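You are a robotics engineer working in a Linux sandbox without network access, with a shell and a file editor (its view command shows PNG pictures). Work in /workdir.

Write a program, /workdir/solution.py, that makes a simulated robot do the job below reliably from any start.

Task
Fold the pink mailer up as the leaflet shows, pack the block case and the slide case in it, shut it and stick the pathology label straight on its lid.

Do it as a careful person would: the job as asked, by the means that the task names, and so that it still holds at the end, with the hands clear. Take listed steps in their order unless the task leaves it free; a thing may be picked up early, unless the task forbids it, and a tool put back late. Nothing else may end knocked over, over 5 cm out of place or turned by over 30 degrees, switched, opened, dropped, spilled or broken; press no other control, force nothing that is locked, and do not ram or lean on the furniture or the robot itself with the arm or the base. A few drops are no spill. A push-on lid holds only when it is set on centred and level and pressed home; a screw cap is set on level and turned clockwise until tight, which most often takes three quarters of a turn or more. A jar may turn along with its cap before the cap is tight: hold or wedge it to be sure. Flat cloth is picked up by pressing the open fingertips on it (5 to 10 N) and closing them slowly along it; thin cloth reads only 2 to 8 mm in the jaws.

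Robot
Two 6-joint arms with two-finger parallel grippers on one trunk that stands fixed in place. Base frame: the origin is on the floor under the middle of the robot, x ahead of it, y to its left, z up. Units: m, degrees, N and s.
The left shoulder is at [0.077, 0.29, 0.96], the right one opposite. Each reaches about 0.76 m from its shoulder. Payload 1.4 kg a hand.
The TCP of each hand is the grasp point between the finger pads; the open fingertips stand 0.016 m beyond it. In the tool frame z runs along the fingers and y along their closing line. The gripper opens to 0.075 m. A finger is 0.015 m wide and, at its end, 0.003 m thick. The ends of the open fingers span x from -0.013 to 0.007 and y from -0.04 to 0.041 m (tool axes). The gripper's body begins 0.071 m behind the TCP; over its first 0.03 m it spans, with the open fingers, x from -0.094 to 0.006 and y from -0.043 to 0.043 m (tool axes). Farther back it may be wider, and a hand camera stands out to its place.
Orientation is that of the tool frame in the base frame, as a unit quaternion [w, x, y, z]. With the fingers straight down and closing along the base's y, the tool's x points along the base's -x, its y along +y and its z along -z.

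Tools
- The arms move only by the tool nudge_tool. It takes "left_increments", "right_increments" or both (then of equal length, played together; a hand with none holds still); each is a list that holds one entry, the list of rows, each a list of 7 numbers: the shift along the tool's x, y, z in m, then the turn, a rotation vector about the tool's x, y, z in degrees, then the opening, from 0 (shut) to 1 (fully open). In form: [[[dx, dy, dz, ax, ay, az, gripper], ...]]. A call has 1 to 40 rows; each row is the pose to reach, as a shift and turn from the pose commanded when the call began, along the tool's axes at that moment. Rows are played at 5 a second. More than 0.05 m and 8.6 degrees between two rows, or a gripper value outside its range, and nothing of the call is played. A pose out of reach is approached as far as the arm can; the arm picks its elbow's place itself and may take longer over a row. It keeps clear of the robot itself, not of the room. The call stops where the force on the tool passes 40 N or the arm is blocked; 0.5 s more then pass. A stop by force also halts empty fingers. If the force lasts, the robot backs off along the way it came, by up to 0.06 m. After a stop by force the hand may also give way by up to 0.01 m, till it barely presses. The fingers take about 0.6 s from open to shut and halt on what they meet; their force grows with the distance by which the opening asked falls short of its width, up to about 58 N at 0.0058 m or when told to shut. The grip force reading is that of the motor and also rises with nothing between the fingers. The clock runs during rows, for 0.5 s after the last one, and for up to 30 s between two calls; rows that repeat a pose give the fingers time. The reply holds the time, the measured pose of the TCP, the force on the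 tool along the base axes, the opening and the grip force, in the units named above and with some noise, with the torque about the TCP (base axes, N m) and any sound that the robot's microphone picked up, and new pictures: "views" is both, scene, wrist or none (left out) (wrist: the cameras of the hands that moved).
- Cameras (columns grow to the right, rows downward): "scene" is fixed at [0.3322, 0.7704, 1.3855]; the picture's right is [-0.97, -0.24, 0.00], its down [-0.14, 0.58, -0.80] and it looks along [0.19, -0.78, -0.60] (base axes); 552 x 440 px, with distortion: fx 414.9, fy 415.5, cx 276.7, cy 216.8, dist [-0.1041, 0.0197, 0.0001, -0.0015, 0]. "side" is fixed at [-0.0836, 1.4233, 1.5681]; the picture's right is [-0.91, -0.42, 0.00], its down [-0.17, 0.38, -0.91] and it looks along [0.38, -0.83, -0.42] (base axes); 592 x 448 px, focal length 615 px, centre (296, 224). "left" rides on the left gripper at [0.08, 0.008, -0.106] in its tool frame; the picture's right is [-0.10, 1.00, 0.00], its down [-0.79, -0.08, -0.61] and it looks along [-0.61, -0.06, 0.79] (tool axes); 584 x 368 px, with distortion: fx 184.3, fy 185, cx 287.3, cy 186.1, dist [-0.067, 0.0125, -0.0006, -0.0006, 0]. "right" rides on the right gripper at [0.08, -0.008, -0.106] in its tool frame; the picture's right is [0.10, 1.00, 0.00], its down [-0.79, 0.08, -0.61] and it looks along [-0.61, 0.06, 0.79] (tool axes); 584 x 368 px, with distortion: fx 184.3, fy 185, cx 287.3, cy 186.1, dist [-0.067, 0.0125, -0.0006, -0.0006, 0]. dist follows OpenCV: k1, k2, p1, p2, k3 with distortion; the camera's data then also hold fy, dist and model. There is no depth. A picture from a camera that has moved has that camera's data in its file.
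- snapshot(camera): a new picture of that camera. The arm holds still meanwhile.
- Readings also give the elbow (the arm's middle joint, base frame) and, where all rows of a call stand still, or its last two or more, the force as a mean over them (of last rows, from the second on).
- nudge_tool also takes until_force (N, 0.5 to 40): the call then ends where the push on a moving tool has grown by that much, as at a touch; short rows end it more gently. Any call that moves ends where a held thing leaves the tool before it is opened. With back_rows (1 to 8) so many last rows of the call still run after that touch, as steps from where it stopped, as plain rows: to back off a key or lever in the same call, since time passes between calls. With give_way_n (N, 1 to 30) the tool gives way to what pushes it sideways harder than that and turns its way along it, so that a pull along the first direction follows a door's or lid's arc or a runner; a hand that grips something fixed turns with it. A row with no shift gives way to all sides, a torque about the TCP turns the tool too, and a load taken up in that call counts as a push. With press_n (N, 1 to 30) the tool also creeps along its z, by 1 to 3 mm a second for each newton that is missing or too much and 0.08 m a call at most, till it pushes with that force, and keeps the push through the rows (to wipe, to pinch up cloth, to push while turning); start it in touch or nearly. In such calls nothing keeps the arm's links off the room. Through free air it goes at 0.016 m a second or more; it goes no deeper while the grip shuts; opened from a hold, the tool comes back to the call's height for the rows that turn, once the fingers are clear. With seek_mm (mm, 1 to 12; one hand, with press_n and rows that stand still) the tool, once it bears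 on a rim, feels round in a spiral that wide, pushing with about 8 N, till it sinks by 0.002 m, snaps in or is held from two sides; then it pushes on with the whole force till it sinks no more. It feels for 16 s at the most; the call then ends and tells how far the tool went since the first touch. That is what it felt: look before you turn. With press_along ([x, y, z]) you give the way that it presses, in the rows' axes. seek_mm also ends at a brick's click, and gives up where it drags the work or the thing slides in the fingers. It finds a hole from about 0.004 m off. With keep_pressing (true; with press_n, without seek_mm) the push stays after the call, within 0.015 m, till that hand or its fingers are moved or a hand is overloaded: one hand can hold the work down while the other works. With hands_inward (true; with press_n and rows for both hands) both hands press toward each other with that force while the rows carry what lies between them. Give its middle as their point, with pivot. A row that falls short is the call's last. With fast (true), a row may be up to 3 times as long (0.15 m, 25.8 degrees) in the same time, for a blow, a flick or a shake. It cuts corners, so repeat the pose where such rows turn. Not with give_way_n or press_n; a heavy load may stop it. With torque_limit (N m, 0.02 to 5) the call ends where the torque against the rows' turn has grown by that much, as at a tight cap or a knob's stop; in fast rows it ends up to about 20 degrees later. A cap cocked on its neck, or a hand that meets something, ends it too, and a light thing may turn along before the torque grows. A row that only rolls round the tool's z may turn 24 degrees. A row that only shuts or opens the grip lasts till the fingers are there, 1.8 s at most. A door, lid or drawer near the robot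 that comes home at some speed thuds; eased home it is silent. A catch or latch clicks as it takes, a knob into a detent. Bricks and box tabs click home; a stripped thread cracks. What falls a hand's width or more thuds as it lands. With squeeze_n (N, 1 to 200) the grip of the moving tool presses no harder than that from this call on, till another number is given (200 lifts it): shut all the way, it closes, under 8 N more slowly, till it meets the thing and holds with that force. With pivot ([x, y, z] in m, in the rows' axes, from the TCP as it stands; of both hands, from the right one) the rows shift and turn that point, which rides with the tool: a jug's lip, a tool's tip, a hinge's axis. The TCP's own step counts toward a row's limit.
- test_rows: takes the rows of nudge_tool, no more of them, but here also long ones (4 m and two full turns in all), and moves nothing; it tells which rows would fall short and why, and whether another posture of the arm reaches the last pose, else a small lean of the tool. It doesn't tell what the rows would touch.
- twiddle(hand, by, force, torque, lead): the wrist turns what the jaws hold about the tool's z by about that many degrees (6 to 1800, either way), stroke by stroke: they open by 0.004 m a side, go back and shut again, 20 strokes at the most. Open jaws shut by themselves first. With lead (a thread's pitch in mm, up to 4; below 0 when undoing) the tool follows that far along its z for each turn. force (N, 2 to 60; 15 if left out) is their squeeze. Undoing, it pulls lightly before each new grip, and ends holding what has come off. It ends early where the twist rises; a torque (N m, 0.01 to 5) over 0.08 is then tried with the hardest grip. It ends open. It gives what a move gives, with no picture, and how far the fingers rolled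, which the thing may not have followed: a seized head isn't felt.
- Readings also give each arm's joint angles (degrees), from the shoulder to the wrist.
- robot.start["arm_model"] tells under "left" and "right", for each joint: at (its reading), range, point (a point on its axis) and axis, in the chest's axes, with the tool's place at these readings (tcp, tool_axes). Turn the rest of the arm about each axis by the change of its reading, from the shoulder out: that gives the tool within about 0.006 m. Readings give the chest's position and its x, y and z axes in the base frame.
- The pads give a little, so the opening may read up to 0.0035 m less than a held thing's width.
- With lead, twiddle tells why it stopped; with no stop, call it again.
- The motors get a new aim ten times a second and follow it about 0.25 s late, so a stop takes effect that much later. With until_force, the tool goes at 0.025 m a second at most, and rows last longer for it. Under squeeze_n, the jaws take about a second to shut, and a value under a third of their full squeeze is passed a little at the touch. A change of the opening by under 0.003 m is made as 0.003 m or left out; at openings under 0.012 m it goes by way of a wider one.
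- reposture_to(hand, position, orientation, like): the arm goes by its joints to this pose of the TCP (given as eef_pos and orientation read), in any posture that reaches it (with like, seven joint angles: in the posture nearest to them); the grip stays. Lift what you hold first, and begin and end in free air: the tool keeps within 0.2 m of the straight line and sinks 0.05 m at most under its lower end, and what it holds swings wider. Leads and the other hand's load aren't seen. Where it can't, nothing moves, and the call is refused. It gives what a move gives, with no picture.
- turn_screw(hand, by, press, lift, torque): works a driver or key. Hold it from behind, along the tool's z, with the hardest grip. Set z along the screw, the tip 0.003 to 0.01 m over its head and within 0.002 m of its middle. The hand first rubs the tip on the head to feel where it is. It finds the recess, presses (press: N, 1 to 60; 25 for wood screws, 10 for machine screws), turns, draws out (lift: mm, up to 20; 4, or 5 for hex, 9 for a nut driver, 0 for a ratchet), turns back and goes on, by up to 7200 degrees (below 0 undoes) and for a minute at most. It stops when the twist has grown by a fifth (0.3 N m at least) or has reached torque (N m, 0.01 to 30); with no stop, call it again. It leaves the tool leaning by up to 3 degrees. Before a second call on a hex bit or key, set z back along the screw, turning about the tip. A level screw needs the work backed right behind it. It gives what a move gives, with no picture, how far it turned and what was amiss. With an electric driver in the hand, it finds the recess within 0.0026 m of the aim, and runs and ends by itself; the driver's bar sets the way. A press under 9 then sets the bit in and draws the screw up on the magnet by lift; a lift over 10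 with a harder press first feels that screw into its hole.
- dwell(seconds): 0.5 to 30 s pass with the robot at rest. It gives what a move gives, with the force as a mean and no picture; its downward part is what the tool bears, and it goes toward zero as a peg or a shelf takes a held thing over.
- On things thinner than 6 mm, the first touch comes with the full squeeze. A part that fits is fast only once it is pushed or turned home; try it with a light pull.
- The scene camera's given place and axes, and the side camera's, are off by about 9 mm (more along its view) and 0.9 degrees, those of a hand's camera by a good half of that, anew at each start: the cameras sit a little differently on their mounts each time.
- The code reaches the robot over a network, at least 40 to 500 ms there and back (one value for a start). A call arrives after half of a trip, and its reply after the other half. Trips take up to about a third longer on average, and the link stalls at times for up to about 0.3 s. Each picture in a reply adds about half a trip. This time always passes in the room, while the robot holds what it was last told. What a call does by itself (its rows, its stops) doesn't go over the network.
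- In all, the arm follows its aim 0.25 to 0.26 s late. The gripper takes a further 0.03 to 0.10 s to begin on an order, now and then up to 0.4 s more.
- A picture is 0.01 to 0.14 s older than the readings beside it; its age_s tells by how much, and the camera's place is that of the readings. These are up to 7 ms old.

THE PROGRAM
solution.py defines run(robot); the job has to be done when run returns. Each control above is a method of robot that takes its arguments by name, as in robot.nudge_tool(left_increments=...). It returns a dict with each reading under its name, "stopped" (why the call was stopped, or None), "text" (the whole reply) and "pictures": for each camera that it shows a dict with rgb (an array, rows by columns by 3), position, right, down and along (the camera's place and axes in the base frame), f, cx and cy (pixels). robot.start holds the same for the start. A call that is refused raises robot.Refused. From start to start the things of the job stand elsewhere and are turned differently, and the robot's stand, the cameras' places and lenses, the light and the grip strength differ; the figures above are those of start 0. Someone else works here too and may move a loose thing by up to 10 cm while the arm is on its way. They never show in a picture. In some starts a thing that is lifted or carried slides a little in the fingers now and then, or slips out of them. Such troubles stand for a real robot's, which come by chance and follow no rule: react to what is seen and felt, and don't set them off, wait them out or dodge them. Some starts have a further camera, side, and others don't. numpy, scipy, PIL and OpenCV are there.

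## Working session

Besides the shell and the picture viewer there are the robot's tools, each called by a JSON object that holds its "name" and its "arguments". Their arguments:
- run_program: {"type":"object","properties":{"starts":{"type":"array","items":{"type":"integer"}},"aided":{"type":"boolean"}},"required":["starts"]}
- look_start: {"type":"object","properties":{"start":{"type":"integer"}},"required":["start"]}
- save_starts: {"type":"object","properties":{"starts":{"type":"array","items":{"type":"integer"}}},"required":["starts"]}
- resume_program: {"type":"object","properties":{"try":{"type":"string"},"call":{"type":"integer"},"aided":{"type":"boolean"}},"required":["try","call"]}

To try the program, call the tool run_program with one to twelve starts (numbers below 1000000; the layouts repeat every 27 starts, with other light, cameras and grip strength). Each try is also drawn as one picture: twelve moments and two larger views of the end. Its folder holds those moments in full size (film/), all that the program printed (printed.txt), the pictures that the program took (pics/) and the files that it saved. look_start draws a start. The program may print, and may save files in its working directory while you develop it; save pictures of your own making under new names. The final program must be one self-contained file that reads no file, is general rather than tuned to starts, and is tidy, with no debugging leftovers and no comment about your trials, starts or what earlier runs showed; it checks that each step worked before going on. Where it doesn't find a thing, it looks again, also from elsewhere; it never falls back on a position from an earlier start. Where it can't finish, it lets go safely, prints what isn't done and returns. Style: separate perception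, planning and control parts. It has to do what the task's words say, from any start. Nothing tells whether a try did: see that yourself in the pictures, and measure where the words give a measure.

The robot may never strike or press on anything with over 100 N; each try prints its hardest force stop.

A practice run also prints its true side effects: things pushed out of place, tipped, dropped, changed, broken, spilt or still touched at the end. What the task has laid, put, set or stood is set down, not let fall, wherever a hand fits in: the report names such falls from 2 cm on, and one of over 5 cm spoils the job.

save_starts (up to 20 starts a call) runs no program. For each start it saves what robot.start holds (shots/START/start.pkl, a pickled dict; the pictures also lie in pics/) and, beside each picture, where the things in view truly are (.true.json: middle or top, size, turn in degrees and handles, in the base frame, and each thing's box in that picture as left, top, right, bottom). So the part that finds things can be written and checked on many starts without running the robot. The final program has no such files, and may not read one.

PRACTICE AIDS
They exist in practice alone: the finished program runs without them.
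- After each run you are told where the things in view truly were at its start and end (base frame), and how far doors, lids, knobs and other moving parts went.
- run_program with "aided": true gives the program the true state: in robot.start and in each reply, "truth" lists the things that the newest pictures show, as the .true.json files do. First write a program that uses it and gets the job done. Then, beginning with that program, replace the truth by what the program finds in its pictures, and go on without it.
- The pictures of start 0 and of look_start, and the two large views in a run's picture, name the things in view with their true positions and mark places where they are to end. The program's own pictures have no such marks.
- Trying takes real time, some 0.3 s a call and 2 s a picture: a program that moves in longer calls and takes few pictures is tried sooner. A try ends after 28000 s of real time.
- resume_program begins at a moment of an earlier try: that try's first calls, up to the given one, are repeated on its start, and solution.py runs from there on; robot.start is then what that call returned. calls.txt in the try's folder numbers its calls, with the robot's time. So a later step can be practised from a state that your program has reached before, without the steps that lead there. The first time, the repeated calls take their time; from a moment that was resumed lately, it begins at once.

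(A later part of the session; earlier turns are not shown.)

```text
truly, at the end (base frame, m): pink mailer middle [0.502, -0.039, 0.769], turned -97.0 degrees; block case middle [0.638, -0.224, 0.758], turned -95.0 degrees; pink mailer inside top [0.506, -0.04, 0.768], turned -97.0 degrees; slide case middle [0.566, -0.217, 0.757], turned -95.0 degrees; pathology label middle [0.738, -0.233, 0.823], turned -95.0 degrees; pink mailer right inner wall middle [0.479, -0.222, 0.769], turned to 0.1 degrees (shut 90.0, open 0.0); pink mailer right wall top middle [0.483, -0.188, 0.769], turned to 0.1 degrees (shut 90.0, open 0.0); pink mailer right outer wall middle [0.487, -0.154, 0.769], turned to 0.0 degrees (shut 90.0, open 0.0); pink mailer right front ear middle [0.483, -0.116, 0.811], turned to 95.1 degrees (shut 90.0, open 0.0); pink mailer left inner wall middle [0.526, 0.143, 0.769], turned to 0.3 degrees (shut 90.0, open 0.0); pink mailer left wall top middle [0.521, 0.109, 0.769], turned to 0.2 degrees (shut 90.0, open 0.0); pink mailer front wall middle [0.474, -0.036, 0.823], turned to 88.6 degrees (shut 90.0, open 0.0); pink mailer left outer wall middle [0.517, 0.075, 0.769], turned to 0.1 degrees (shut 90.0, open 0.0); pink mailer left front ear middle [0.503, 0.041, 0.811], turned to 90.1 degrees (shut 90.0, open 0.0); pink mailer right back ear middle [0.563, -0.125, 0.767], turned to 97.7 degrees (shut 90.0, open 0.0); pink mailer right lid wing middle [0.645, -0.154, 0.754], turned to 0.6 degrees (shut 90.0, open 0.0)
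truly, parts that move: pink mailer right front ear turns from 90 (shut) to 0 (open) degrees: -0 at the start, -27.9 to 162.3 on the way, 95.1 at the end; pink mailer front wall turns from 90 (shut) to 0 (open) degrees: 0 at the start, 0 to 147.1 on the way, 88.6 at the end; pink mailer right inner wall turns from 90 (shut) to 0 (open) degrees: -0 at the start, -0 to 0.1 on the way, 0.1 at the end; pink mailer right wall top turns from 90 (shut) to 0 (open) degrees: -0 at the start, -0 to 0.2 on the way, 0.1 at the end; pink mailer left front ear turns from 90 (shut) to 0 (open) degrees: -0 at the start, -30 to 153.3 on the way, 90.1 at the end; pink mailer right outer wall turns from 90 (shut) to 0 (open) degrees: -0 at the start, -0 to 0.4 on the way, 0 at the end; pink mailer right back ear turns from 90 (shut) to 0 (open) degrees: 0 at the start, 0 to 168.6 on the way, 97.7 at the end; pink mailer left outer wall turns from 90 (shut) to 0 (open) degrees: -0 at the start, -0 to 0.1 on the way, 0.1 at the end
Stopped: the mailer is not to be seen. Not done: making the back and right walls, making the left wall, packing the block case, packing the slide case, folding the tuck flap, folding the right wing, folding the left wing, shutting the lid, peeling the label off, laying the label on the lid, pressing the label down.

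start 2: the program ran to its end; ended at 1780 s after 990 calls; force stops 0; side effects: none; picture: runs/080_start2/film.png
truly, at the start (base frame, m): pink mailer middle [0.404, 0.277, 0.741], turned -104.0 degrees; block case middle [0.47, -0.11, 0.758], turned -90.0 degrees; pink mailer inside top [0.408, 0.277, 0.743], turned -104.0 degrees; slide case middle [0.398, -0.11, 0.757], turned -90.0 degrees; pathology label middle [0.571, -0.11, 0.823], turned -90.0 degrees; pink mailer right front ear middle [0.3, 0.198, 0.741], turned to -0.0 degrees (shut 90.0, open 0.0); pink mailer right wall top middle [0.368, 0.132, 0.741], turned to -0.0 degrees (shut 90.0, open 0.0); pink mailer right outer wall middle [0.377, 0.166, 0.741], turned to -0.0 degrees (shut 90.0, open 0.0); pink mailer right inner wall middle [0.36, 0.099, 0.741], turned to -0.0 degrees (shut 90.0, open 0.0); pink mailer front wall middle [0.324, 0.297, 0.741], turned to 0.0 degrees (shut 90.0, open 0.0); pink mailer right back ear middle [0.459, 0.158, 0.741], turned to 0.0 degrees (shut 90.0, open 0.0); pink mailer back wall middle [0.485, 0.257, 0.741], turned to -0.0 degrees (shut 90.0, open 0.0); pink mailer left front ear middle [0.35, 0.397, 0.741], turned to -0.0 degrees (shut 90.0, open 0.0); pink mailer right lid wing middle [0.541, 0.146, 0.741], turned to 0.0 degrees (shut 90.0, open 0.0); pink mailer left outer wall middle [0.432, 0.389, 0.741], turned to -0.0 degrees (shut 90.0, open 0.0); pink mailer lid middle [0.564, 0.238, 0.741], turned to -0.0 degrees (shut 90.0, open 0.0)
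truly, at the end (base frame, m): pink mailer middle [0.383, 0.205, 0.765], turned -75.0 degrees; block case middle [0.47, -0.11, 0.758], turned -90.0 degrees; pink mailer inside top [0.387, 0.206, 0.765], turned -75.0 degrees; slide case middle [0.398, -0.11, 0.757], turned -90.0 degrees; pathology label middle [0.571, -0.11, 0.823], turned -90.0 degrees; pink mailer left front ear middle [0.349, 0.278, 0.807], turned to 89.4 degrees (shut 90.0, open 0.0); pink mailer left wall top middle [0.343, 0.349, 0.767], turned to -0.0 degrees (shut 90.0, open 0.0); pink mailer left inner wall middle [0.335, 0.382, 0.768], turned to 0.0 degrees (shut 90.0, open 0.0); pink mailer left outer wall middle [0.352, 0.316, 0.766], turned to 1.1 degrees (shut 90.0, open 0.0); pink mailer front wall middle [0.351, 0.196, 0.818], turned to 87.2 degrees (shut 90.0, open 0.0); pink mailer left back ear middle [0.433, 0.306, 0.764], turned to 78.6 degrees (shut 90.0, open 0.0); pink mailer right front ear middle [0.392, 0.123, 0.807], turned to 86.9 degrees (shut 90.0, open 0.0); pink mailer back wall middle [0.457, 0.225, 0.742], turned to 27.5 degrees (shut 90.0, open 0.0); pink mailer right inner wall middle [0.438, 0.12, 0.824], turned to 74.7 degrees (shut 90.0, open 0.0); pink mailer left lid wing middle [0.51, 0.339, 0.742], turned to 0.1 degrees (shut 90.0, open 0.0); pink mailer right outer wall middle [0.421, 0.107, 0.787], turned to 49.4 degrees (shut 90.0, open 0.0)
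truly, parts that move: pink mailer right front ear turns from 90 (shut) to 0 (open) degrees: -0 at the start, -27.6 to 154.4 on the way, 86.9 at the end; pink mailer right wall top turns from 90 (shut) to 0 (open) degrees: -0 at the start, -10 to 73.3 on the way, 34 at the end; pink mailer right outer wall turns from 90 (shut) to 0 (open) degrees: -0 at the start, -0 to 91.5 on the way, 49.4 at the end; pink mailer right inner wall turns from 90 (shut) to 0 (open) degrees: -0 at the start, -0 to 128.5 on the way, 74.7 at the end; pink mailer front wall turns from 90 (shut) to 0 (open) degrees: 0 at the start, 0 to 146.3 on the way, 87.2 at the end; pink mailer right back ear turns from 90 (shut) to 0 (open) degrees: 0 at the start, 0 to 169 on the way, 89.8 at the end; pink mailer back wall turns from 90 (shut) to 0 (open) degrees: -0 at the start, -0 to 90.8 on the way, 27.5 at the end; pink mailer left front ear turns from 90 (shut) to 0 (open) degrees: -0 at the start, -27.9 to 157.6 on the way, 89.4 at the end
Stopped: the mailer is not to be seen. Not done: making the back and right walls, making the left wall, sliding the box into place, packing the block case, packing the slide case, folding the tuck flap, folding the right wing, folding the left wing, shutting the lid, peeling the label off, laying the label on the lid, pressing the label down.

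start 4: the program ran to its end; ended at 1066 s after 639 calls; force stops 0; side effects: none; picture: runs/080_start4/film.png
truly, at the start (base frame, m): pink mailer middle [0.402, 0.119, 0.741], turned 5.0 degrees; block case middle [0.466, -0.225, 0.758], turned -89.0 degrees; pink mailer inside top [0.402, 0.123, 0.743], turned 5.0 degrees; slide case middle [0.394, -0.226, 0.757], turned -89.0 degrees; pathology label middle [0.566, -0.223, 0.823], turned -89.0 degrees; pink mailer left outer wall middle [0.287, 0.108, 0.741], turned to -0.0 degrees (shut 90.0, open 0.0); pink mailer left wall top middle [0.253, 0.105, 0.741], turned to -0.0 degrees (shut 90.0, open 0.0); pink mailer left front ear middle [0.307, 0.028, 0.741], turned to -0.0 degrees (shut 90.0, open 0.0); pink mailer left inner wall middle [0.219, 0.102, 0.741], turned to -0.0 degrees (shut 90.0, open 0.0); pink mailer left back ear middle [0.292, 0.191, 0.741], turned to 0.0 degrees (shut 90.0, open 0.0); pink mailer front wall middle [0.41, 0.036, 0.741], turned to 0.0 degrees (shut 90.0, open 0.0); pink mailer back wall middle [0.394, 0.202, 0.741], turned to -0.0 degrees (shut 90.0, open 0.0); pink mailer left lid wing middle [0.292, 0.274, 0.741], turned to 0.0 degrees (shut 90.0, open 0.0); pink mailer lid middle [0.387, 0.283, 0.741], turned to -0.0 degrees (shut 90.0, open 0.0); pink mailer right front ear middle [0.512, 0.047, 0.741], turned to -0.0 degrees (shut 90.0, open 0.0); pink mailer right outer wall middle [0.516, 0.129, 0.741], turned to -0.0 degrees (shut 90.0, open 0.0)
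truly, at the end (base frame, m): pink mailer middle [0.403, 0.037, 0.741], turned -88.0 degrees; block case middle [0.405, 0.01, 0.753], turned -177.0 degrees; pink mailer inside top [0.407, 0.037, 0.743], turned -88.0 degrees; slide case middle [0.399, 0.069, 0.752], turned -177.0 degrees; pathology label middle [0.4, 0.017, 0.804], turned -86.0 degrees; pink mailer left wall top middle [0.401, 0.117, 0.805], turned to 81.3 degrees (shut 90.0, open 0.0); pink mailer left front ear middle [0.372, 0.116, 0.772], turned to 89.5 degrees (shut 90.0, open 0.0); pink mailer left outer wall middle [0.401, 0.12, 0.773], turned to 89.6 degrees (shut 90.0, open 0.0); pink mailer left inner wall middle [0.401, 0.113, 0.775], turned to 98.0 degrees (shut 90.0, open 0.0); pink mailer left lid wing middle [0.403, 0.106, 0.779], turned to 97.9 degrees (shut 90.0, open 0.0); pink mailer left back ear middle [0.429, 0.118, 0.771], turned to 89.5 degrees (shut 90.0, open 0.0); dispatch board middle [0.516, -0.224, 0.744], turned -89.0 degrees; pink mailer right wall top middle [0.405, -0.043, 0.805], turned to 82.7 degrees (shut 90.0, open 0.0); pink mailer right front ear middle [0.376, -0.044, 0.772], turned to 89.5 degrees (shut 90.0, open 0.0); pink mailer lid middle [0.404, 0.037, 0.802], turned to 91.5 degrees (shut 90.0, open 0.0); pink mailer front wall middle [0.351, 0.035, 0.773], turned to 89.2 degrees (shut 90.0, open 0.0)
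truly, parts that move: pink mailer left outer wall turns from 90 (shut) to 0 (open) degrees: -0 at the start, -0 to 90.4 on the way, 89.6 at the end; pink mailer left wall top turns from 90 (shut) to 0 (open) degrees: -0 at the start, -0 to 98.1 on the way, 81.3 at the end; pink mailer left front ear turns from 90 (shut) to 0 (open) degrees: -0 at the start, -26.1 to 159.5 on the way, 89.5 at the end; pink mailer left inner wall turns from 90 (shut) to 0 (open) degrees: -0 at the start, -0 to 99.4 on the way, 98 at the end; pink mailer left back ear turns from 90 (shut) to 0 (open) degrees: 0 at the start, 0 to 166.4 on the way, 89.5 at the end; pink mailer front wall turns from 90 (shut) to 0 (open) degrees: 0 at the start, 0 to 145.6 on the way, 89.2 at the end; pink mailer back wall turns from 90 (shut) to 0 (open) degrees: -0 at the start, -0.2 to 91.2 on the way, 91.2 at the end; pink mailer left lid wing turns from 90 (shut) to 0 (open) degrees: 0 at the start, 0 to 169 on the way, 97.9 at the end

start 5: the program ran to its end; ended at 1145 s after 571 calls; force stops 0; side effects: none; picture: runs/080_start5/film.png
truly, at the start (base frame, m): pink mailer middle [0.383, -0.009, 0.741], turned -105.0 degrees; block case middle [0.532, -0.299, 0.758], turned -90.0 degrees; pink mailer inside top [0.387, -0.01, 0.743], turned -105.0 degrees; slide case middle [0.46, -0.299, 0.757], turned -90.0 degrees; pathology label middle [0.633, -0.298, 0.823], turned -90.0 degrees; pink mailer front wall middle [0.303, 0.013, 0.741], turned to 0.0 degrees (shut 90.0, open 0.0); pink mailer left front ear middle [0.332, 0.112, 0.741], turned to -0.0 degrees (shut 90.0, open 0.0); pink mailer right front ear middle [0.277, -0.086, 0.741], turned to -0.0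 degrees (shut 90.0, open 0.0); pink mailer left outer wall middle [0.414, 0.102, 0.741], turned to -0.0 degrees (shut 90.0, open 0.0); pink mailer right inner wall middle [0.335, -0.186, 0.741], turned to -0.0 degrees (shut 90.0, open 0.0); pink mailer right outer wall middle [0.353, -0.12, 0.741], turned to -0.0 degrees (shut 90.0, open 0.0); pink mailer left wall top middle [0.423, 0.136, 0.741], turned to -0.0 degrees (shut 90.0, open 0.0); pink mailer right wall top middle [0.344, -0.153, 0.741], turned to -0.0 degrees (shut 90.0, open 0.0); pink mailer back wall middle [0.463, -0.031, 0.741], turned to -0.0 degrees (shut 90.0, open 0.0); pink mailer left inner wall middle [0.432, 0.168, 0.741], turned to -0.0 degrees (shut 90.0, open 0.0); pink mailer left back ear middle [0.489, 0.068, 0.741], turned to 0.0 degrees (shut 90.0, open 0.0)
truly, at the end (base frame, m): pink mailer middle [0.421, 0.054, 0.741], turned -87.0 degrees; block case middle [0.422, 0.025, 0.753], turned -177.0 degrees; pink mailer inside top [0.425, 0.054, 0.743], turned -87.0 degrees; slide case middle [0.416, 0.082, 0.752], turned -177.0 degrees; pathology label middle [0.423, 0.022, 0.804], turned -86.0 degrees; pink mailer left wall top middle [0.417, 0.134, 0.805], turned to 82.2 degrees (shut 90.0, open 0.0); pink mailer left front ear middle [0.387, 0.133, 0.772], turned to 89.5 degrees (shut 90.0, open 0.0); pink mailer left outer wall middle [0.417, 0.138, 0.773], turned to 89.6 degrees (shut 90.0, open 0.0); pink mailer left inner wall middle [0.417, 0.13, 0.775], turned to 97.1 degrees (shut 90.0, open 0.0); pink mailer left lid wing middle [0.419, 0.123, 0.779], turned to 97.1 degrees (shut 90.0, open 0.0); pink mailer left back ear middle [0.445, 0.136, 0.771], turned to 89.5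 degrees (shut 90.0, open 0.0); dispatch board middle [0.582, -0.298, 0.744], turned -90.0 degrees; pink mailer lid middle [0.421, 0.054, 0.802], turned to 91.5 degrees (shut 90.0, open 0.0); pink mailer front wall middle [0.369, 0.051, 0.773], turned to 89.2 degrees (shut 90.0, open 0.0); pink mailer tuck flap middle [0.372, 0.052, 0.772], turned to 88.1 degrees (shut 90.0, open 0.0); pink mailer right wall top middle [0.425, -0.026, 0.805], turned to 81.6 degrees (shut 90.0, open 0.0)
truly, parts that move: pink mailer front wall turns from 90 (shut) to 0 (open) degrees: 0 at the start, 0 to 144.6 on the way, 89.2 at the end; pink mailer left front ear turns from 90 (shut) to 0 (open) degrees: -0 at the start, -24.5 to 158.3 on the way, 89.5 at the end; pink mailer right front ear turns from 90 (shut) to 0 (open) degrees: -0 at the start, -22.4 to 160.4 on the way, 89.5 at the end; pink mailer left outer wall turns from 90 (shut) to 0 (open) degrees: -0 at the start, -0 to 90.4 on the way, 89.6 at the end; pink mailer right inner wall turns from 90 (shut) to 0 (open) degrees: -0 at the start, -0 to 101.2 on the way, 97.7 at the end; pink mailer right outer wall turns from 90 (shut) to 0 (open) degrees: -0 at the start, -0.6 to 90.6 on the way, 89.6 at the end; pink mailer left wall top turns from 90 (shut) to 0 (open) degrees: -0 at the start, -0 to 98.2 on the way, 82.2 at the end; pink mailer right wall top turns from 90 (shut) to 0 (open) degrees: -0 at the start, -0 to 98.5 on the way, 81.6 at the end

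start 6: the program ran to its end; ended at 1133 s after 657 calls; force stops 0; side effects: post label is still touched; picture: runs/080_start6/film.png
truly, at the start (base frame, m): pink mailer middle [0.417, 0.056, 0.741], turned -106.0 degrees; block case middle [0.577, -0.292, 0.758], turned -93.0 degrees; pink mailer inside top [0.421, 0.055, 0.743], turned -106.0 degrees; slide case middle [0.505, -0.289, 0.757], turned -93.0 degrees; pathology label middle [0.677, -0.298, 0.823], turned -93.0 degrees; pink mailer right inner wall middle [0.365, -0.12, 0.741], turned to -0.0 degrees (shut 90.0, open 0.0); pink mailer front wall middle [0.338, 0.08, 0.741], turned to 0.0 degrees (shut 90.0, open 0.0); pink mailer right front ear middle [0.31, -0.019, 0.741], turned to -0.0 degrees (shut 90.0, open 0.0); pink mailer right wall top middle [0.375, -0.087, 0.741], turned to -0.0 degrees (shut 90.0, open 0.0); pink mailer left front ear middle [0.368, 0.178, 0.741], turned to -0.0 degrees (shut 90.0, open 0.0); pink mailer right outer wall middle [0.385, -0.054, 0.741], turned to -0.0 degrees (shut 90.0, open 0.0); pink mailer right back ear middle [0.466, -0.065, 0.741], turned to 0.0 degrees (shut 90.0, open 0.0); pink mailer left outer wall middle [0.45, 0.167, 0.741], turned to -0.0 degrees (shut 90.0, open 0.0); pink mailer right lid wing middle [0.548, -0.081, 0.741], turned to 0.0 degrees (shut 90.0, open 0.0); pink mailer back wall middle [0.497, 0.033, 0.741], turned to -0.0 degrees (shut 90.0, open 0.0); pink mailer left wall top middle [0.46, 0.2, 0.741], turned to -0.0 degrees (shut 90.0, open 0.0)
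truly, at the end (base frame, m): pink mailer middle [0.43, 0.052, 0.741], turned -91.0 degrees; block case middle [0.43, 0.026, 0.753], turned 180.0 degrees; pink mailer inside top [0.434, 0.052, 0.743], turned -91.0 degrees; slide case middle [0.427, 0.083, 0.752], turned 179.0 degrees; pathology label middle [0.298, -0.348, 0.873], turned 178.0 degrees; pink mailer left wall top middle [0.432, 0.132, 0.805], turned to 82.1 degrees (shut 90.0, open 0.0); pink mailer left front ear middle [0.402, 0.133, 0.772], turned to 89.5 degrees (shut 90.0, open 0.0); pink mailer left outer wall middle [0.432, 0.135, 0.773], turned to 89.6 degrees (shut 90.0, open 0.0); pink mailer left inner wall middle [0.432, 0.128, 0.775], turned to 97.2 degrees (shut 90.0, open 0.0); pink mailer left lid wing middle [0.433, 0.122, 0.779], turned to 94.9 degrees (shut 90.0, open 0.0); pink mailer left back ear middle [0.46, 0.131, 0.771], turned to 89.5 degrees (shut 90.0, open 0.0); pink mailer front wall middle [0.378, 0.053, 0.773], turned to 89.2 degrees (shut 90.0, open 0.0); pink mailer tuck flap middle [0.381, 0.053, 0.772], turned to 88.1 degrees (shut 90.0, open 0.0); pink mailer lid middle [0.43, 0.052, 0.802], turned to 91.5 degrees (shut 90.0, open 0.0); pink mailer back wall middle [0.48, 0.051, 0.773], turned to 91.2 degrees (shut 90.0, open 0.0); pink mailer right wall top middle [0.427, -0.028, 0.805], turned to 82.2 degrees (shut 90.0, open 0.0)
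truly, parts that move: pink mailer right inner wall turns from 90 (shut) to 0 (open) degrees: -0 at the start, -0 to 99.7 on the way, 97.1 at the end; pink mailer front wall turns from 90 (shut) to 0 (open) degrees: 0 at the start, 0 to 145.5 on the way, 89.2 at the end; pink mailer right front ear turns from 90 (shut) to 0 (open) degrees: -0 at the start, -24.9 to 162.1 on the way, 89.5 at the end; pink mailer right wall top turns from 90 (shut) to 0 (open) degrees: -0 at the start, -0 to 98.9 on the way, 82.2 at the end; pink mailer left front ear turns from 90 (shut) to 0 (open) degrees: -0 at the start, -25.3 to 157.9 on the way, 89.5 at the end; pink mailer right outer wall turns from 90 (shut) to 0 (open) degrees: -0 at the start, -0 to 90.6 on the way, 89.6 at the end; pink mailer right back ear turns from 90 (shut) to 0 (open) degrees: 0 at the start, 0 to 171.8 on the way, 89.5 at the end; pink mailer left outer wall turns from 90 (shut) to 0 (open) degrees: -0 at the start, -0 to 90.4 on the way, 89.6 at the end
Stopped: laying the label on the lid did not work. Not done: laying the label on the lid, pressing the label down.

start 7: the program ran to its end; ended at 661 s after 350 calls; force stops 0; side effects: none; picture: runs/080_start7/film.png
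truly, at the start (base frame, m): pink mailer middle [0.344, 0.199, 0.741], turned -131.0 degrees; block case middle [0.474, -0.135, 0.758], turned -91.0 degrees; pink mailer inside top [0.347, 0.196, 0.743], turned -131.0 degrees; slide case middle [0.402, -0.134, 0.757], turned -91.0 degrees; pathology label middle [0.574, -0.137, 0.823], turned -91.0 degrees; pink mailer right outer wall middle [0.268, 0.113, 0.741], turned to -0.0 degrees (shut 90.0, open 0.0); pink mailer front wall middle [0.282, 0.254, 0.741], turned to 0.0 degrees (shut 90.0, open 0.0); pink mailer right front ear middle [0.215, 0.176, 0.741], turned to -0.0 degrees (shut 90.0, open 0.0); pink mailer right wall top middle [0.245, 0.087, 0.741], turned to -0.0 degrees (shut 90.0, open 0.0); pink mailer right lid wing middle [0.404, 0.019, 0.741], turned to 0.0 degrees (shut 90.0, open 0.0); pink mailer right back ear middle [0.337, 0.068, 0.741], turned to 0.0 degrees (shut 90.0, open 0.0); pink mailer back wall middle [0.406, 0.144, 0.741], turned to -0.0 degrees (shut 90.0, open 0.0); pink mailer right inner wall middle [0.222, 0.061, 0.741], turned to -0.0 degrees (shut 90.0, open 0.0); pink mailer left front ear middle [0.35, 0.33, 0.741], turned to -0.0 degrees (shut 90.0, open 0.0); pink mailer left outer wall middle [0.42, 0.285, 0.741], turned to -0.0 degrees (shut 90.0, open 0.0); dispatch board middle [0.524, -0.136, 0.744], turned -91.0 degrees
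truly, at the end (base frame, m): pink mailer middle [0.423, 0.198, 0.752], turned -91.0 degrees; block case middle [0.474, -0.135, 0.758], turned -91.0 degrees; pink mailer inside top [0.427, 0.198, 0.753], turned -91.0 degrees; slide case middle [0.402, -0.134, 0.757], turned -91.0 degrees; pathology label middle [0.574, -0.137, 0.823], turned -91.0 degrees; pink mailer left front ear middle [0.397, 0.278, 0.792], turned to 90.1 degrees (shut 90.0, open 0.0); pink mailer front wall middle [0.373, 0.199, 0.794], turned to 80.5 degrees (shut 90.0, open 0.0); pink mailer left outer wall middle [0.424, 0.313, 0.752], turned to 0.1 degrees (shut 90.0, open 0.0); pink mailer left wall top middle [0.424, 0.348, 0.752], turned to -0.0 degrees (shut 90.0, open 0.0); pink mailer left inner wall middle [0.425, 0.382, 0.752], turned to 0.0 degrees (shut 90.0, open 0.0); pink mailer left back ear middle [0.504, 0.28, 0.764], turned to 83.2 degrees (shut 90.0, open 0.0); pink mailer right front ear middle [0.395, 0.12, 0.792], turned to 94.4 degrees (shut 90.0, open 0.0); pink mailer back wall middle [0.505, 0.197, 0.742], turned to 12.0 degrees (shut 90.0, open 0.0); pink mailer right outer wall middle [0.421, 0.083, 0.752], turned to 0.0 degrees (shut 90.0, open 0.0); pink mailer right back ear middle [0.502, 0.119, 0.764], turned to 95.5 degrees (shut 90.0, open 0.0); pink mailer left lid wing middle [0.587, 0.291, 0.742], turned to 0.0 degrees (shut 90.0, open 0.0)
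truly, parts that move: pink mailer right outer wall turns from 90 (shut) to 0 (open) degrees: -0 at the start, -0 to 0.7 on the way, 0 at the end; pink mailer front wall turns from 90 (shut) to 0 (open) degrees: 0 at the start, 0 to 145.9 on the way, 80.5 at the end; pink mailer right front ear turns from 90 (shut) to 0 (open) degrees: -0 at the start, -26.2 to 160.7 on the way, 94.4 at the end; pink mailer right wall top turns from 90 (shut) to 0 (open) degrees: -0 at the start, -0 to 0.2 on the way, 0.2 at the end; pink mailer right lid wing turns from 90 (shut) to 0 (open) degrees: 0 at the start, 0 to 1.3 on the way, 1.3 at the end; pink mailer right back ear turns from 90 (shut) to 0 (open) degrees: 0 at the start, 0 to 165.5 on the way, 95.5 at the end; pink mailer back wall turns from 90 (shut) to 0 (open) degrees: -0 at the start, -0 to 33.4 on the way, 12 at the end; pink mailer right inner wall turns from 90 (shut) to 0 (open) degrees: -0 at the start, -0 to -0 on the way, 0 at the end
Stopped: the mailer is not to be seen. Not done: making the back and right walls, making the left wall, packing the block case, packing the slide case, folding the tuck flap, folding the right wing, folding the left wing, shutting the lid, peeling the label off, laying the label on the lid, pressing the label down.

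start 10: the program ran to its end; ended at 1065 s after 614 calls; force stops 0; side effects: post box is still touched; post box right side is still touched; picture: runs/080_start10/film.png
truly, at the start (base frame, m): pink mailer middle [0.475, -0.003, 0.741], turned -89.0 degrees; block case middle [0.593, -0.292, 0.758], turned -86.0 degrees; pink mailer inside top [0.479, -0.003, 0.743], turned -89.0 degrees; slide case middle [0.522, -0.298, 0.757], turned -86.0 degrees; pathology label middle [0.694, -0.285, 0.823], turned -86.0 degrees; pink mailer left front ear middle [0.392, 0.099, 0.741], turned to -0.0 degrees (shut 90.0, open 0.0); pink mailer front wall middle [0.392, -0.004, 0.741], turned to 0.0 degrees (shut 90.0, open 0.0); pink mailer right front ear middle [0.395, -0.107, 0.741], turned to -0.0 degrees (shut 90.0, open 0.0); pink mailer left outer wall middle [0.474, 0.112, 0.741], turned to -0.0 degrees (shut 90.0, open 0.0); pink mailer left wall top middle [0.474, 0.147, 0.741], turned to -0.0 degrees (shut 90.0, open 0.0); pink mailer left inner wall middle [0.473, 0.181, 0.741], turned to -0.0 degrees (shut 90.0, open 0.0); pink mailer right outer wall middle [0.476, -0.118, 0.741], turned to -0.0 degrees (shut 90.0, open 0.0); pink mailer right wall top middle [0.477, -0.153, 0.741], turned to -0.0 degrees (shut 90.0, open 0.0); pink mailer left back ear middle [0.556, 0.1, 0.741], turned to 0.0 degrees (shut 90.0, open 0.0); pink mailer back wall middle [0.558, -0.002, 0.741], turned to -0.0 degrees (shut 90.0, open 0.0); pink mailer right inner wall middle [0.477, -0.187, 0.741], turned to -0.0 degrees (shut 90.0, open 0.0)
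truly, at the end (base frame, m): pink mailer middle [0.221, -0.068, 0.758], turned 180.0 degrees; block case middle [0.243, -0.054, 0.752], turned 91.0 degrees; pink mailer inside top [0.222, -0.072, 0.759], turned 180.0 degrees; slide case middle [0.271, -0.063, 0.725], turned 91.0 degrees; pathology label middle [0.694, -0.285, 0.823], turned -86.0 degrees; pink mailer tuck flap middle [0.351, -0.117, 0.898], turned to -2.2 degrees (shut 90.0, open 0.0); pink mailer lid middle [0.299, -0.118, 0.841], turned to 0.4 degrees (shut 90.0, open 0.0); pink mailer right lid wing middle [0.247, -0.095, 0.888], turned to 95.5 degrees (shut 90.0, open 0.0); pink mailer back wall middle [0.244, -0.119, 0.782], turned to 89.5 degrees (shut 90.0, open 0.0); pink mailer left lid wing middle [0.35, -0.095, 0.793], turned to 94.0 degrees (shut 90.0, open 0.0); pink mailer right back ear middle [0.183, -0.096, 0.835], turned to 89.5 degrees (shut 90.0, open 0.0); pink mailer right wall top middle [0.206, -0.067, 0.859], turned to 83.3 degrees (shut 90.0, open 0.0); pink mailer right inner wall middle [0.188, -0.067, 0.834], turned to 96.0 degrees (shut 90.0, open 0.0); pink mailer right outer wall middle [0.182, -0.067, 0.838], turned to 89.6 degrees (shut 90.0, open 0.0); pink mailer left back ear middle [0.301, -0.097, 0.726], turned to 91.0 degrees (shut 90.0, open 0.0); pink mailer left wall top middle [0.323, -0.067, 0.75], turned to 84.1 degrees (shut 90.0, open 0.0)
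truly, parts that move: pink mailer left front ear turns from 90 (shut) to 0 (open) degrees: -0 at the start, -25.8 to 158.2 on the way, 89.5 at the end; pink mailer front wall turns from 90 (shut) to 0 (open) degrees: 0 at the start, 0 to 145.3 on the way, 89.5 at the end; pink mailer right front ear turns from 90 (shut) to 0 (open) degrees: -0 at the start, -24.4 to 162.3 on the way, 89.5 at the end; pink mailer left outer wall turns from 90 (shut) to 0 (open) degrees: -0 at the start, -0 to 90.4 on the way, 89.6 at the end; pink mailer left wall top turns from 90 (shut) to 0 (open) degrees: -0 at the start, -0 to 98.2 on the way, 84.1 at the end; pink mailer left inner wall turns from 90 (shut) to 0 (open) degrees: -0 at the start, -0 to 98.9 on the way, 96.7 at the end; pink mailer right outer wall turns from 90 (shut) to 0 (open) degrees: -0 at the start, -0 to 90.7 on the way, 89.6 at the end; pink mailer right wall top turns from 90 (shut) to 0 (open) degrees: -0 at the start, -0 to 98.1 on the way, 83.3 at the end
Stopped: the mailer is not to be seen. Not done: shutting the lid, peeling the label off, laying the label on the lid, pressing the label down.
```

```bash
cd /workdir; cat dev/s.sh; for s in 3 19 26 10 1 2 7 6 16 0 4 5; do echo "--- $s"; W=1500 dev/s.sh 080_start$s; done
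```

```text
#!/bin/bash
# step sequence of runs: s.sh 070
for r in /workdir/runs/$1*; do echo "--- $(basename $r)"; grep "^==\|FAIL" $r/log.txt | sed 's/ | call / /; s/ [0-9]*s$//; s/== //; s/ the / /g; s/FAILURE/!!/; s/ing / /; s/slid blank into place/slide/; s/left /l-/; s/right /r-/' | cut -c1-${W:-80} | tr '\n' ';'; echo; done
--- 3
--- 080_start3
slide 18;slide 27;study blank 36;bend a front ear up 56;bend front wall up 79;rais front wall 99;slide 117;straighten l-front ear 127;fold front wall 137;fold l-front ear 160;bend l-back ear up 167;fold l-back ear 185;fold r-front ear 204;bend r-back ear up 213; !! mailer has moved approach<hold_down<hold_floor;bend r-back ear up 224;slide 245;fold r-back ear 255;mak back and r-walls 277;mak l-wall 352;slid box into place 399;pack block case 415;pack slide case 431;fold tuck flap 449;fold r-wing 464;fold l-wing 481;shutt lid 508; !! mailer is not to be seen look<shut_lid; !! mailer is not to be seen look;end call 614 1054s M(340 206 33|32 t38) F=90? B=90 Lid=16 Tk=28 RFE=90 RBE=90 RO=90 RT=81 RI=99 RW=91 LFE=90? LBE=90? LO=90? LT=84 LI=96? LW=90;
--- 19
--- 080_start19
slide 18;study blank 27;slide 49;bend a front ear up 58;bend front wall up 81;rais front wall 103;straighten l-front ear 118;fold front wall 124;fold l-front ear 147;bend l-back ear up 154;fold l-back ear 172;fold r-front ear 191;bend r-back ear up 200;fold r-back ear 222;mak back and r-walls 241;mak l-wall 310;slid box into place 348;pack block case 365;pack slide case 383;fold tuck flap 399;fold r-wing 412;fold l-wing 431;shutt lid 462;slid box into place 527; !! there is no room for hands choose<fit_beside<hold_wall;slid box into place 533; !! there is no room for hands choose<fit_beside<hold_wall;slid box into place 539; !! there is no room for hands choose<fit_beside<hold_wall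;slid box into place 545; !! there is no room for hands choose<fit_beside<hold_wall;slid box into place 551; !! there is no room for hands choose<fit_beside<hold_wall; !! slid box into place did not work ;end call 560 927s M(360 31 1|-60 t0) F=90? B=90 Lid=24 Tk=83 RFE=90 RBE=90? RO=90? RT=82? RI=97? RW=94? LFE=90 LBE=90 LO=90 LT=82 LI=97 LW=94;
--- 26
--- 080_start26
slide 18;study blank 27;bend a front ear up 45;bend front wall up 66;rais front wall 88;slide 103;straighten l-front ear 113;fold front wall 123;fold l-front ear 148;bend l-back ear up 155;fold l-back ear 173;fold r-front ear 192;bend r-back ear up 201;slide 223;fold r-back ear 233;mak back and r-walls 255;mak l-wall 333;slid box into place 511;pack block case 527;pack slide case 545;fold tuck flap 565;fold r-wing 580;fold l-wing 599;fold l-wing 626;shutt lid 641;slid box into place 708; !! there is no room for hands choose<fit_beside<hold_wall;slid box into place 720; !! there is no room for hands choose<fit_beside<hold_wall;slid box into place 726; !! there is no room for hands choose<fit_beside<hold_wall;slid box into place 732; !! there is no room for hands choose<fit_beside<hold_wall;slid box into place 738; !! there is no room for hands choose<fit_beside<hold_wall; !! slid box into place did not work ;end call 747 1204s M(396 46 1|-77 t0) F=90 B=90 Lid=31 Tk=80 RFE=90 RBE=90? RO=90? RT=93? RI=87? RW=93? LFE=90 LBE=90 LO=90 LT=92 LI=87 LW=96;
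--- 10
--- 080_start10
slide 18;study blank 27;bend a front ear up 49;bend a front ear up 70;bend front wall up 88;rais front wall 106;slide 119;straighten l-front ear 129;fold front wall 139;fold l-front ear 164;bend l-back ear up 175;fold l-back ear 197;fold r-front ear 218;bend r-back ear up 227;bend r-back ear up 251;bend r-back ear up 269;fold r-back ear 287;mak back and r-walls 306;mak l-wall 359;pack block case 397;pack slide case 421;fold tuck flap 438;fold r-wing 454;fold l-wing 473;slid box into place 501;shutt lid 509; !! tuck flap has slipped from finger tuck_in<shut_lid;shutt lid 549; !! tuck flap has slipped from finger tuck_in<shut_lid; !! mailer is not to be seen look;end call 614 1065s M(221 -68 18|180 t43) F=90? B=90 RFE=90? RBE=90 RO=90 RT=83 RI=96 RW=96 LFE=90? LBE=91 LO=90? LT=84 LI=97? LW=94;
--- 1
--- 080_start1
slide 18;slide 27;slide 36;study blank 45;bend a front ear up 65;bend a front ear up 86;bend front wall up 105;slide 127;rais front wall 137;slide 155;straighten l-front ear 165;slide 175;fold front wall 185;fold l-front ear 209;bend l-back ear up 216;bend l-back ear up 236;fold l-back ear 256;fold r-front ear 279;bend r-back ear up 288; !! mailer has moved approach<hold_down<hold_floor;bend r-back ear up 299;bend r-back ear up 320;fold r-back ear 338;mak back and r-walls 361; !! back wall does not come up close_right;mak back and r-walls 389; !! back wall has slipped close_right; !! mailer is not to be seen look;end call 428 783s M(502 -39 29|-97 t32) F=89 B=38? RFE=95 RBE=98 LFE=90 LBE=100?;
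--- 080_start10
slide 18;study blank 27;bend a front ear up 49;bend a front ear up 70;bend front wall up 88;rais front wall 106;slide 119;straighten l-front ear 129;fold front wall 139;fold l-front ear 164;bend l-back ear up 175;fold l-back ear 197;fold r-front ear 218;bend r-back ear up 227;bend r-back ear up 251;bend r-back ear up 269;fold r-back ear 287;mak back and r-walls 306;mak l-wall 359;pack block case 397;pack slide case 421;fold tuck flap 438;fold r-wing 454;fold l-wing 473;slid box into place 501;shutt lid 509; !! tuck flap has slipped from finger tuck_in<shut_lid;shutt lid 549; !! tuck flap has slipped from finger tuck_in<shut_lid; !! mailer is not to be seen look;end call 614 1065s M(221 -68 18|180 t43) F=90? B=90 RFE=90? RBE=90 RO=90 RT=83 RI=96 RW=96 LFE=90? LBE=91 LO=90? LT=84 LI=97? LW=94;
--- 080_start16
slide 18;study blank 27;slide 47;bend a front ear up 56;bend a front ear up 77;bend front wall up 95;rais front wall 113;slide 132;slide 142;straighten l-front ear 151;fold front wall 161;fold l-front ear 186;bend l-back ear up 193;fold l-back ear 211;fold r-front ear 230;bend r-back ear up 239;bend r-back ear up 263;bend r-back ear up 287;slide 307;fold r-back ear 317;mak back and r-walls 339;mak l-wall 410;slid box into place 448;pack block case 464;pack slide case 482;fold tuck flap 500;fold r-wing 513;fold l-wing 532;shutt lid 561;peel label off 628;lay label on lid 643;press label down 654;end call 671 1136s M(433 30 1|-91 t0) F=89 B=91? Lid=92? Tk=88? RFE=90 RBE=90? RO=90 RT=83 RI=96 RW=98? LFE=90 LBE=90 LO=90 LT=82 LI=97 LW=97;
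--- 080_start19
slide 18;study blank 27;slide 49;bend a front ear up 58;bend front wall up 81;rais front wall 103;straighten l-front ear 118;fold front wall 124;fold l-front ear 147;bend l-back ear up 154;fold l-back ear 172;fold r-front ear 191;bend r-back ear up 200;fold r-back ear 222;mak back and r-walls 241;mak l-wall 310;slid box into place 348;pack block case 365;pack slide case 383;fold tuck flap 399;fold r-wing 412;fold l-wing 431;shutt lid 462;slid box into place 527; !! there is no room for hands choose<fit_beside<hold_wall;slid box into place 533; !! there is no room for hands choose<fit_beside<hold_wall;slid box into place 539; !! there is no room for hands choose<fit_beside<hold_wall;slid box into place 545; !! there is no room for hands choose<fit_beside<hold_wall;slid box into place 551; !! there is no room for hands choose<fit_beside<hold_wall; !! slid box into place did not work ;end call 560 927s M(360 31 1|-60 t0) F=90? B=90 Lid=24 Tk=83 RFE=90 RBE=90? RO=90? RT=82? RI=97? RW=94? LFE=90 LBE=90 LO=90 LT=82 LI=97 LW=94;
--- 2
--- 080_start2
slide 18;slide 27;study blank 36;bend a front ear up 56;bend front wall up 77;slide 103;rais front wall 113;slide 131;straighten l-front ear 141;fold front wall 151;fold l-front ear 172;bend l-back ear up 179;slide 197;fold l-back ear 207;slide 229;fold r-front ear 239;bend r-back ear up 249;fold r-back ear 271;mak back and r-walls 294; !! r-side wall does not lock close_side<close_right;mak back and r-walls 546; !! a place is out of r-arm's reach route<travel<approach;mak back and r-walls 553; !! a place is out of r-arm's reach route<travel<approach;mak back and r-walls 560; !! a place is out of r-arm's reach route<travel<approach;mak back and r-walls 567; !! r-side wall does not lock close_side<close_right;fold r-front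 ear 951; !! mailer is not to be seen look<set_front_ear; !! mailer is not to be seen look;end call 990 1780s M(383 205 25|-75 t27) F=87 B=28 RFE=87 RBE=90? RO=49 RT=34? RI=75 LFE=89 LBE=79;
--- 080_start26
slide 18;study blank 27;bend a front ear up 45;bend front wall up 66;rais front wall 88;slide 103;straighten l-front ear 113;fold front wall 123;fold l-front ear 148;bend l-back ear up 155;fold l-back ear 173;fold r-front ear 192;bend r-back ear up 201;slide 223;fold r-back ear 233;mak back and r-walls 255;mak l-wall 333;slid box into place 511;pack block case 527;pack slide case 545;fold tuck flap 565;fold r-wing 580;fold l-wing 599;fold l-wing 626;shutt lid 641;slid box into place 708; !! there is no room for hands choose<fit_beside<hold_wall;slid box into place 720; !! there is no room for hands choose<fit_beside<hold_wall;slid box into place 726; !! there is no room for hands choose<fit_beside<hold_wall;slid box into place 732; !! there is no room for hands choose<fit_beside<hold_wall;slid box into place 738; !! there is no room for hands choose<fit_beside<hold_wall; !! slid box into place did not work ;end call 747 1204s M(396 46 1|-77 t0) F=90 B=90 Lid=31 Tk=80 RFE=90 RBE=90? RO=90? RT=93? RI=87? RW=93? LFE=90 LBE=90 LO=90 LT=92 LI=87 LW=96;
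--- 7
--- 080_start7
slide 18;slide 27;study blank 36;bend a front ear up 56;bend front wall up 79;bend front wall up 103;slide 131;rais front wall 141;straighten l-front ear 157;fold front wall 163;fold l-front ear 184;bend l-back ear up 191;fold l-back ear 211;fold r-front ear 230;slide 239;fold r-front ear 249;bend r-back ear up 259;fold r-back ear 283;mak back and r-walls 306; !! back wall has slipped close_right; !! mailer is not to be seen look;end call 350 661s M(423 198 12|-91 t12) F=80 B=12 RFE=94 RBE=96 LFE=90 LBE=83;
--- 6
--- 080_start6
slide 18;study blank 27;bend a front ear up 49;bend front wall up 70;rais front wall 88;straighten l-front ear 101;fold front wall 107;fold l-front ear 132;bend l-back ear up 139;fold l-back ear 157;fold r-front ear 178;bend r-back ear up 187;fold r-back ear 209;mak back and r-walls 228;mak l-wall 300;pack block case 343;pack slide case 369;fold tuck flap 386;fold r-wing 400;fold l-wing 419;slid box into place 445; !! mailer is not to be seen look<shift_box;fold l-wing 464;slid box into place 486; !! mailer is not to be seen look<shift_box;shutt lid 505;peel label off 568;lay label on lid 575; !! a move was cut short: out of reach give_up<play<send;lay label on lid 584; !! a move was cut short: out of reach give_up<play<send;lay label on lid 598; !! a move was cut short: out of reach give_up<play<send;lay label on lid 611; !! a move was cut short: out of reach give_up<play<send;lay label on lid 625; !! a move was cut short: out of reach give_up<play<send;lay label on lid 640; !! a move was cut short: out of reach give_up<play<send; !! lay label on lid did not work ;end call 657 1133s M(430 52 1|-91 t0) F=89 B=91 Lid=92 Tk=88 RFE=90? RBE=90? RO=90? RT=82 RI=97? RW=97? LFE=90 LBE=90 LO=90 LT=82 LI=97 LW=95;
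--- 16
--- 080_start16
slide 18;study blank 27;slide 47;bend a front ear up 56;bend a front ear up 77;bend front wall up 95;rais front wall 113;slide 132;slide 142;straighten l-front ear 151;fold front wall 161;fold l-front ear 186;bend l-back ear up 193;fold l-back ear 211;fold r-front ear 230;bend r-back ear up 239;bend r-back ear up 263;bend r-back ear up 287;slide 307;fold r-back ear 317;mak back and r-walls 339;mak l-wall 410;slid box into place 448;pack block case 464;pack slide case 482;fold tuck flap 500;fold r-wing 513;fold l-wing 532;shutt lid 561;peel label off 628;lay label on lid 643;press label down 654;end call 671 1136s M(433 30 1|-91 t0) F=89 B=91? Lid=92? Tk=88? RFE=90 RBE=90? RO=90 RT=83 RI=96 RW=98? LFE=90 LBE=90 LO=90 LT=82 LI=97 LW=97;
--- 0
--- 080_start0
slide 18;slide 27;study blank 36;bend a front ear up 59;bend front wall up 80;rais front wall 100;straighten l-front ear 113;fold front wall 119;fold l-front ear 140;bend l-back ear up 147;bend l-back ear up 165;fold l-back ear 183;fold r-front ear 202;bend r-back ear up 211;bend r-back ear up 233;fold r-back ear 251;mak back and r-walls 270;mak l-wall 339; !! a move was cut short: stopped in row 4 (r-hand): force on tool passed its limit at 40 N (the readings are from after stop); commanded pose is now measured one give_up<play<send;slid box into place 388;pack block case 398;pack slide case 416;fold tuck flap 434;fold r-wing 447;fold l-wing 466;shutt lid 495;peel label off 562;lay label on lid 577;press label down 592;end call 609 1112s M(437 36 1|-91 t0) F=89 B=91? Lid=92 Tk=88 RFE=89 RBE=90? RO=90? RT=85 RI=94? RW=98? LFE=90 LBE=90 LO=90 LT=82 LI=98 LW=94;
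--- 4
--- 080_start4
slide 18;slide 27;slide 36;slide 45;study blank 54;bend a front ear up 76;bend front wall up 97;rais front wall 115;straighten l-front ear 128;fold front wall 134;fold l-front ear 159;bend l-back ear up 166;fold l-back ear 184;fold r-front ear 203;bend r-back ear up 212; !! mailer has moved approach<hold_down<hold_floor;bend r-back ear up 223;fold r-back ear 244;mak back and r-walls 267;mak l-wall 354;slid box into place 394;pack block case 411;pack slide case 429;fold tuck flap 447;fold r-wing 461;fold l-wing 480;fold l-wing 509;shutt lid 524;peel label off 589;lay label on lid 596;press label down 616;end call 639 1066s M(403 37 1|-88 t0) F=89 B=91? Lid=92 Tk=88? RFE=90 RBE=90? RO=90? RT=83 RI=97? RW=99? LFE=90 LBE=90 LO=90 LT=81 LI=98 LW=98;
--- 5
--- 080_start5
slide 18;study blank 27;bend a front ear up 49;bend front wall up 70;rais front wall 88;straighten l-front ear 101;fold front wall 107;fold l-front ear 130;bend l-back ear up 141;fold l-back ear 163;fold r-front ear 182;bend r-back ear up 191;fold r-back ear 213;mak back and r-walls 234;mak l-wall 289;pack block case 329;pack slide case 353;fold tuck flap 370;fold r-wing 385;fold l-wing 402;fold l-wing 429;fold l-wing 442;shutt lid 457;peel label off 522;lay label on lid 530;press label down 548;end call 571 1145s M(421 54 1|-87 t0) F=89 B=91? Lid=92 Tk=88 RFE=90? RBE=90? RO=90? RT=82 RI=98? RW=91? LFE=90 LBE=90 LO=90 LT=82 LI=97 LW=97;
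```

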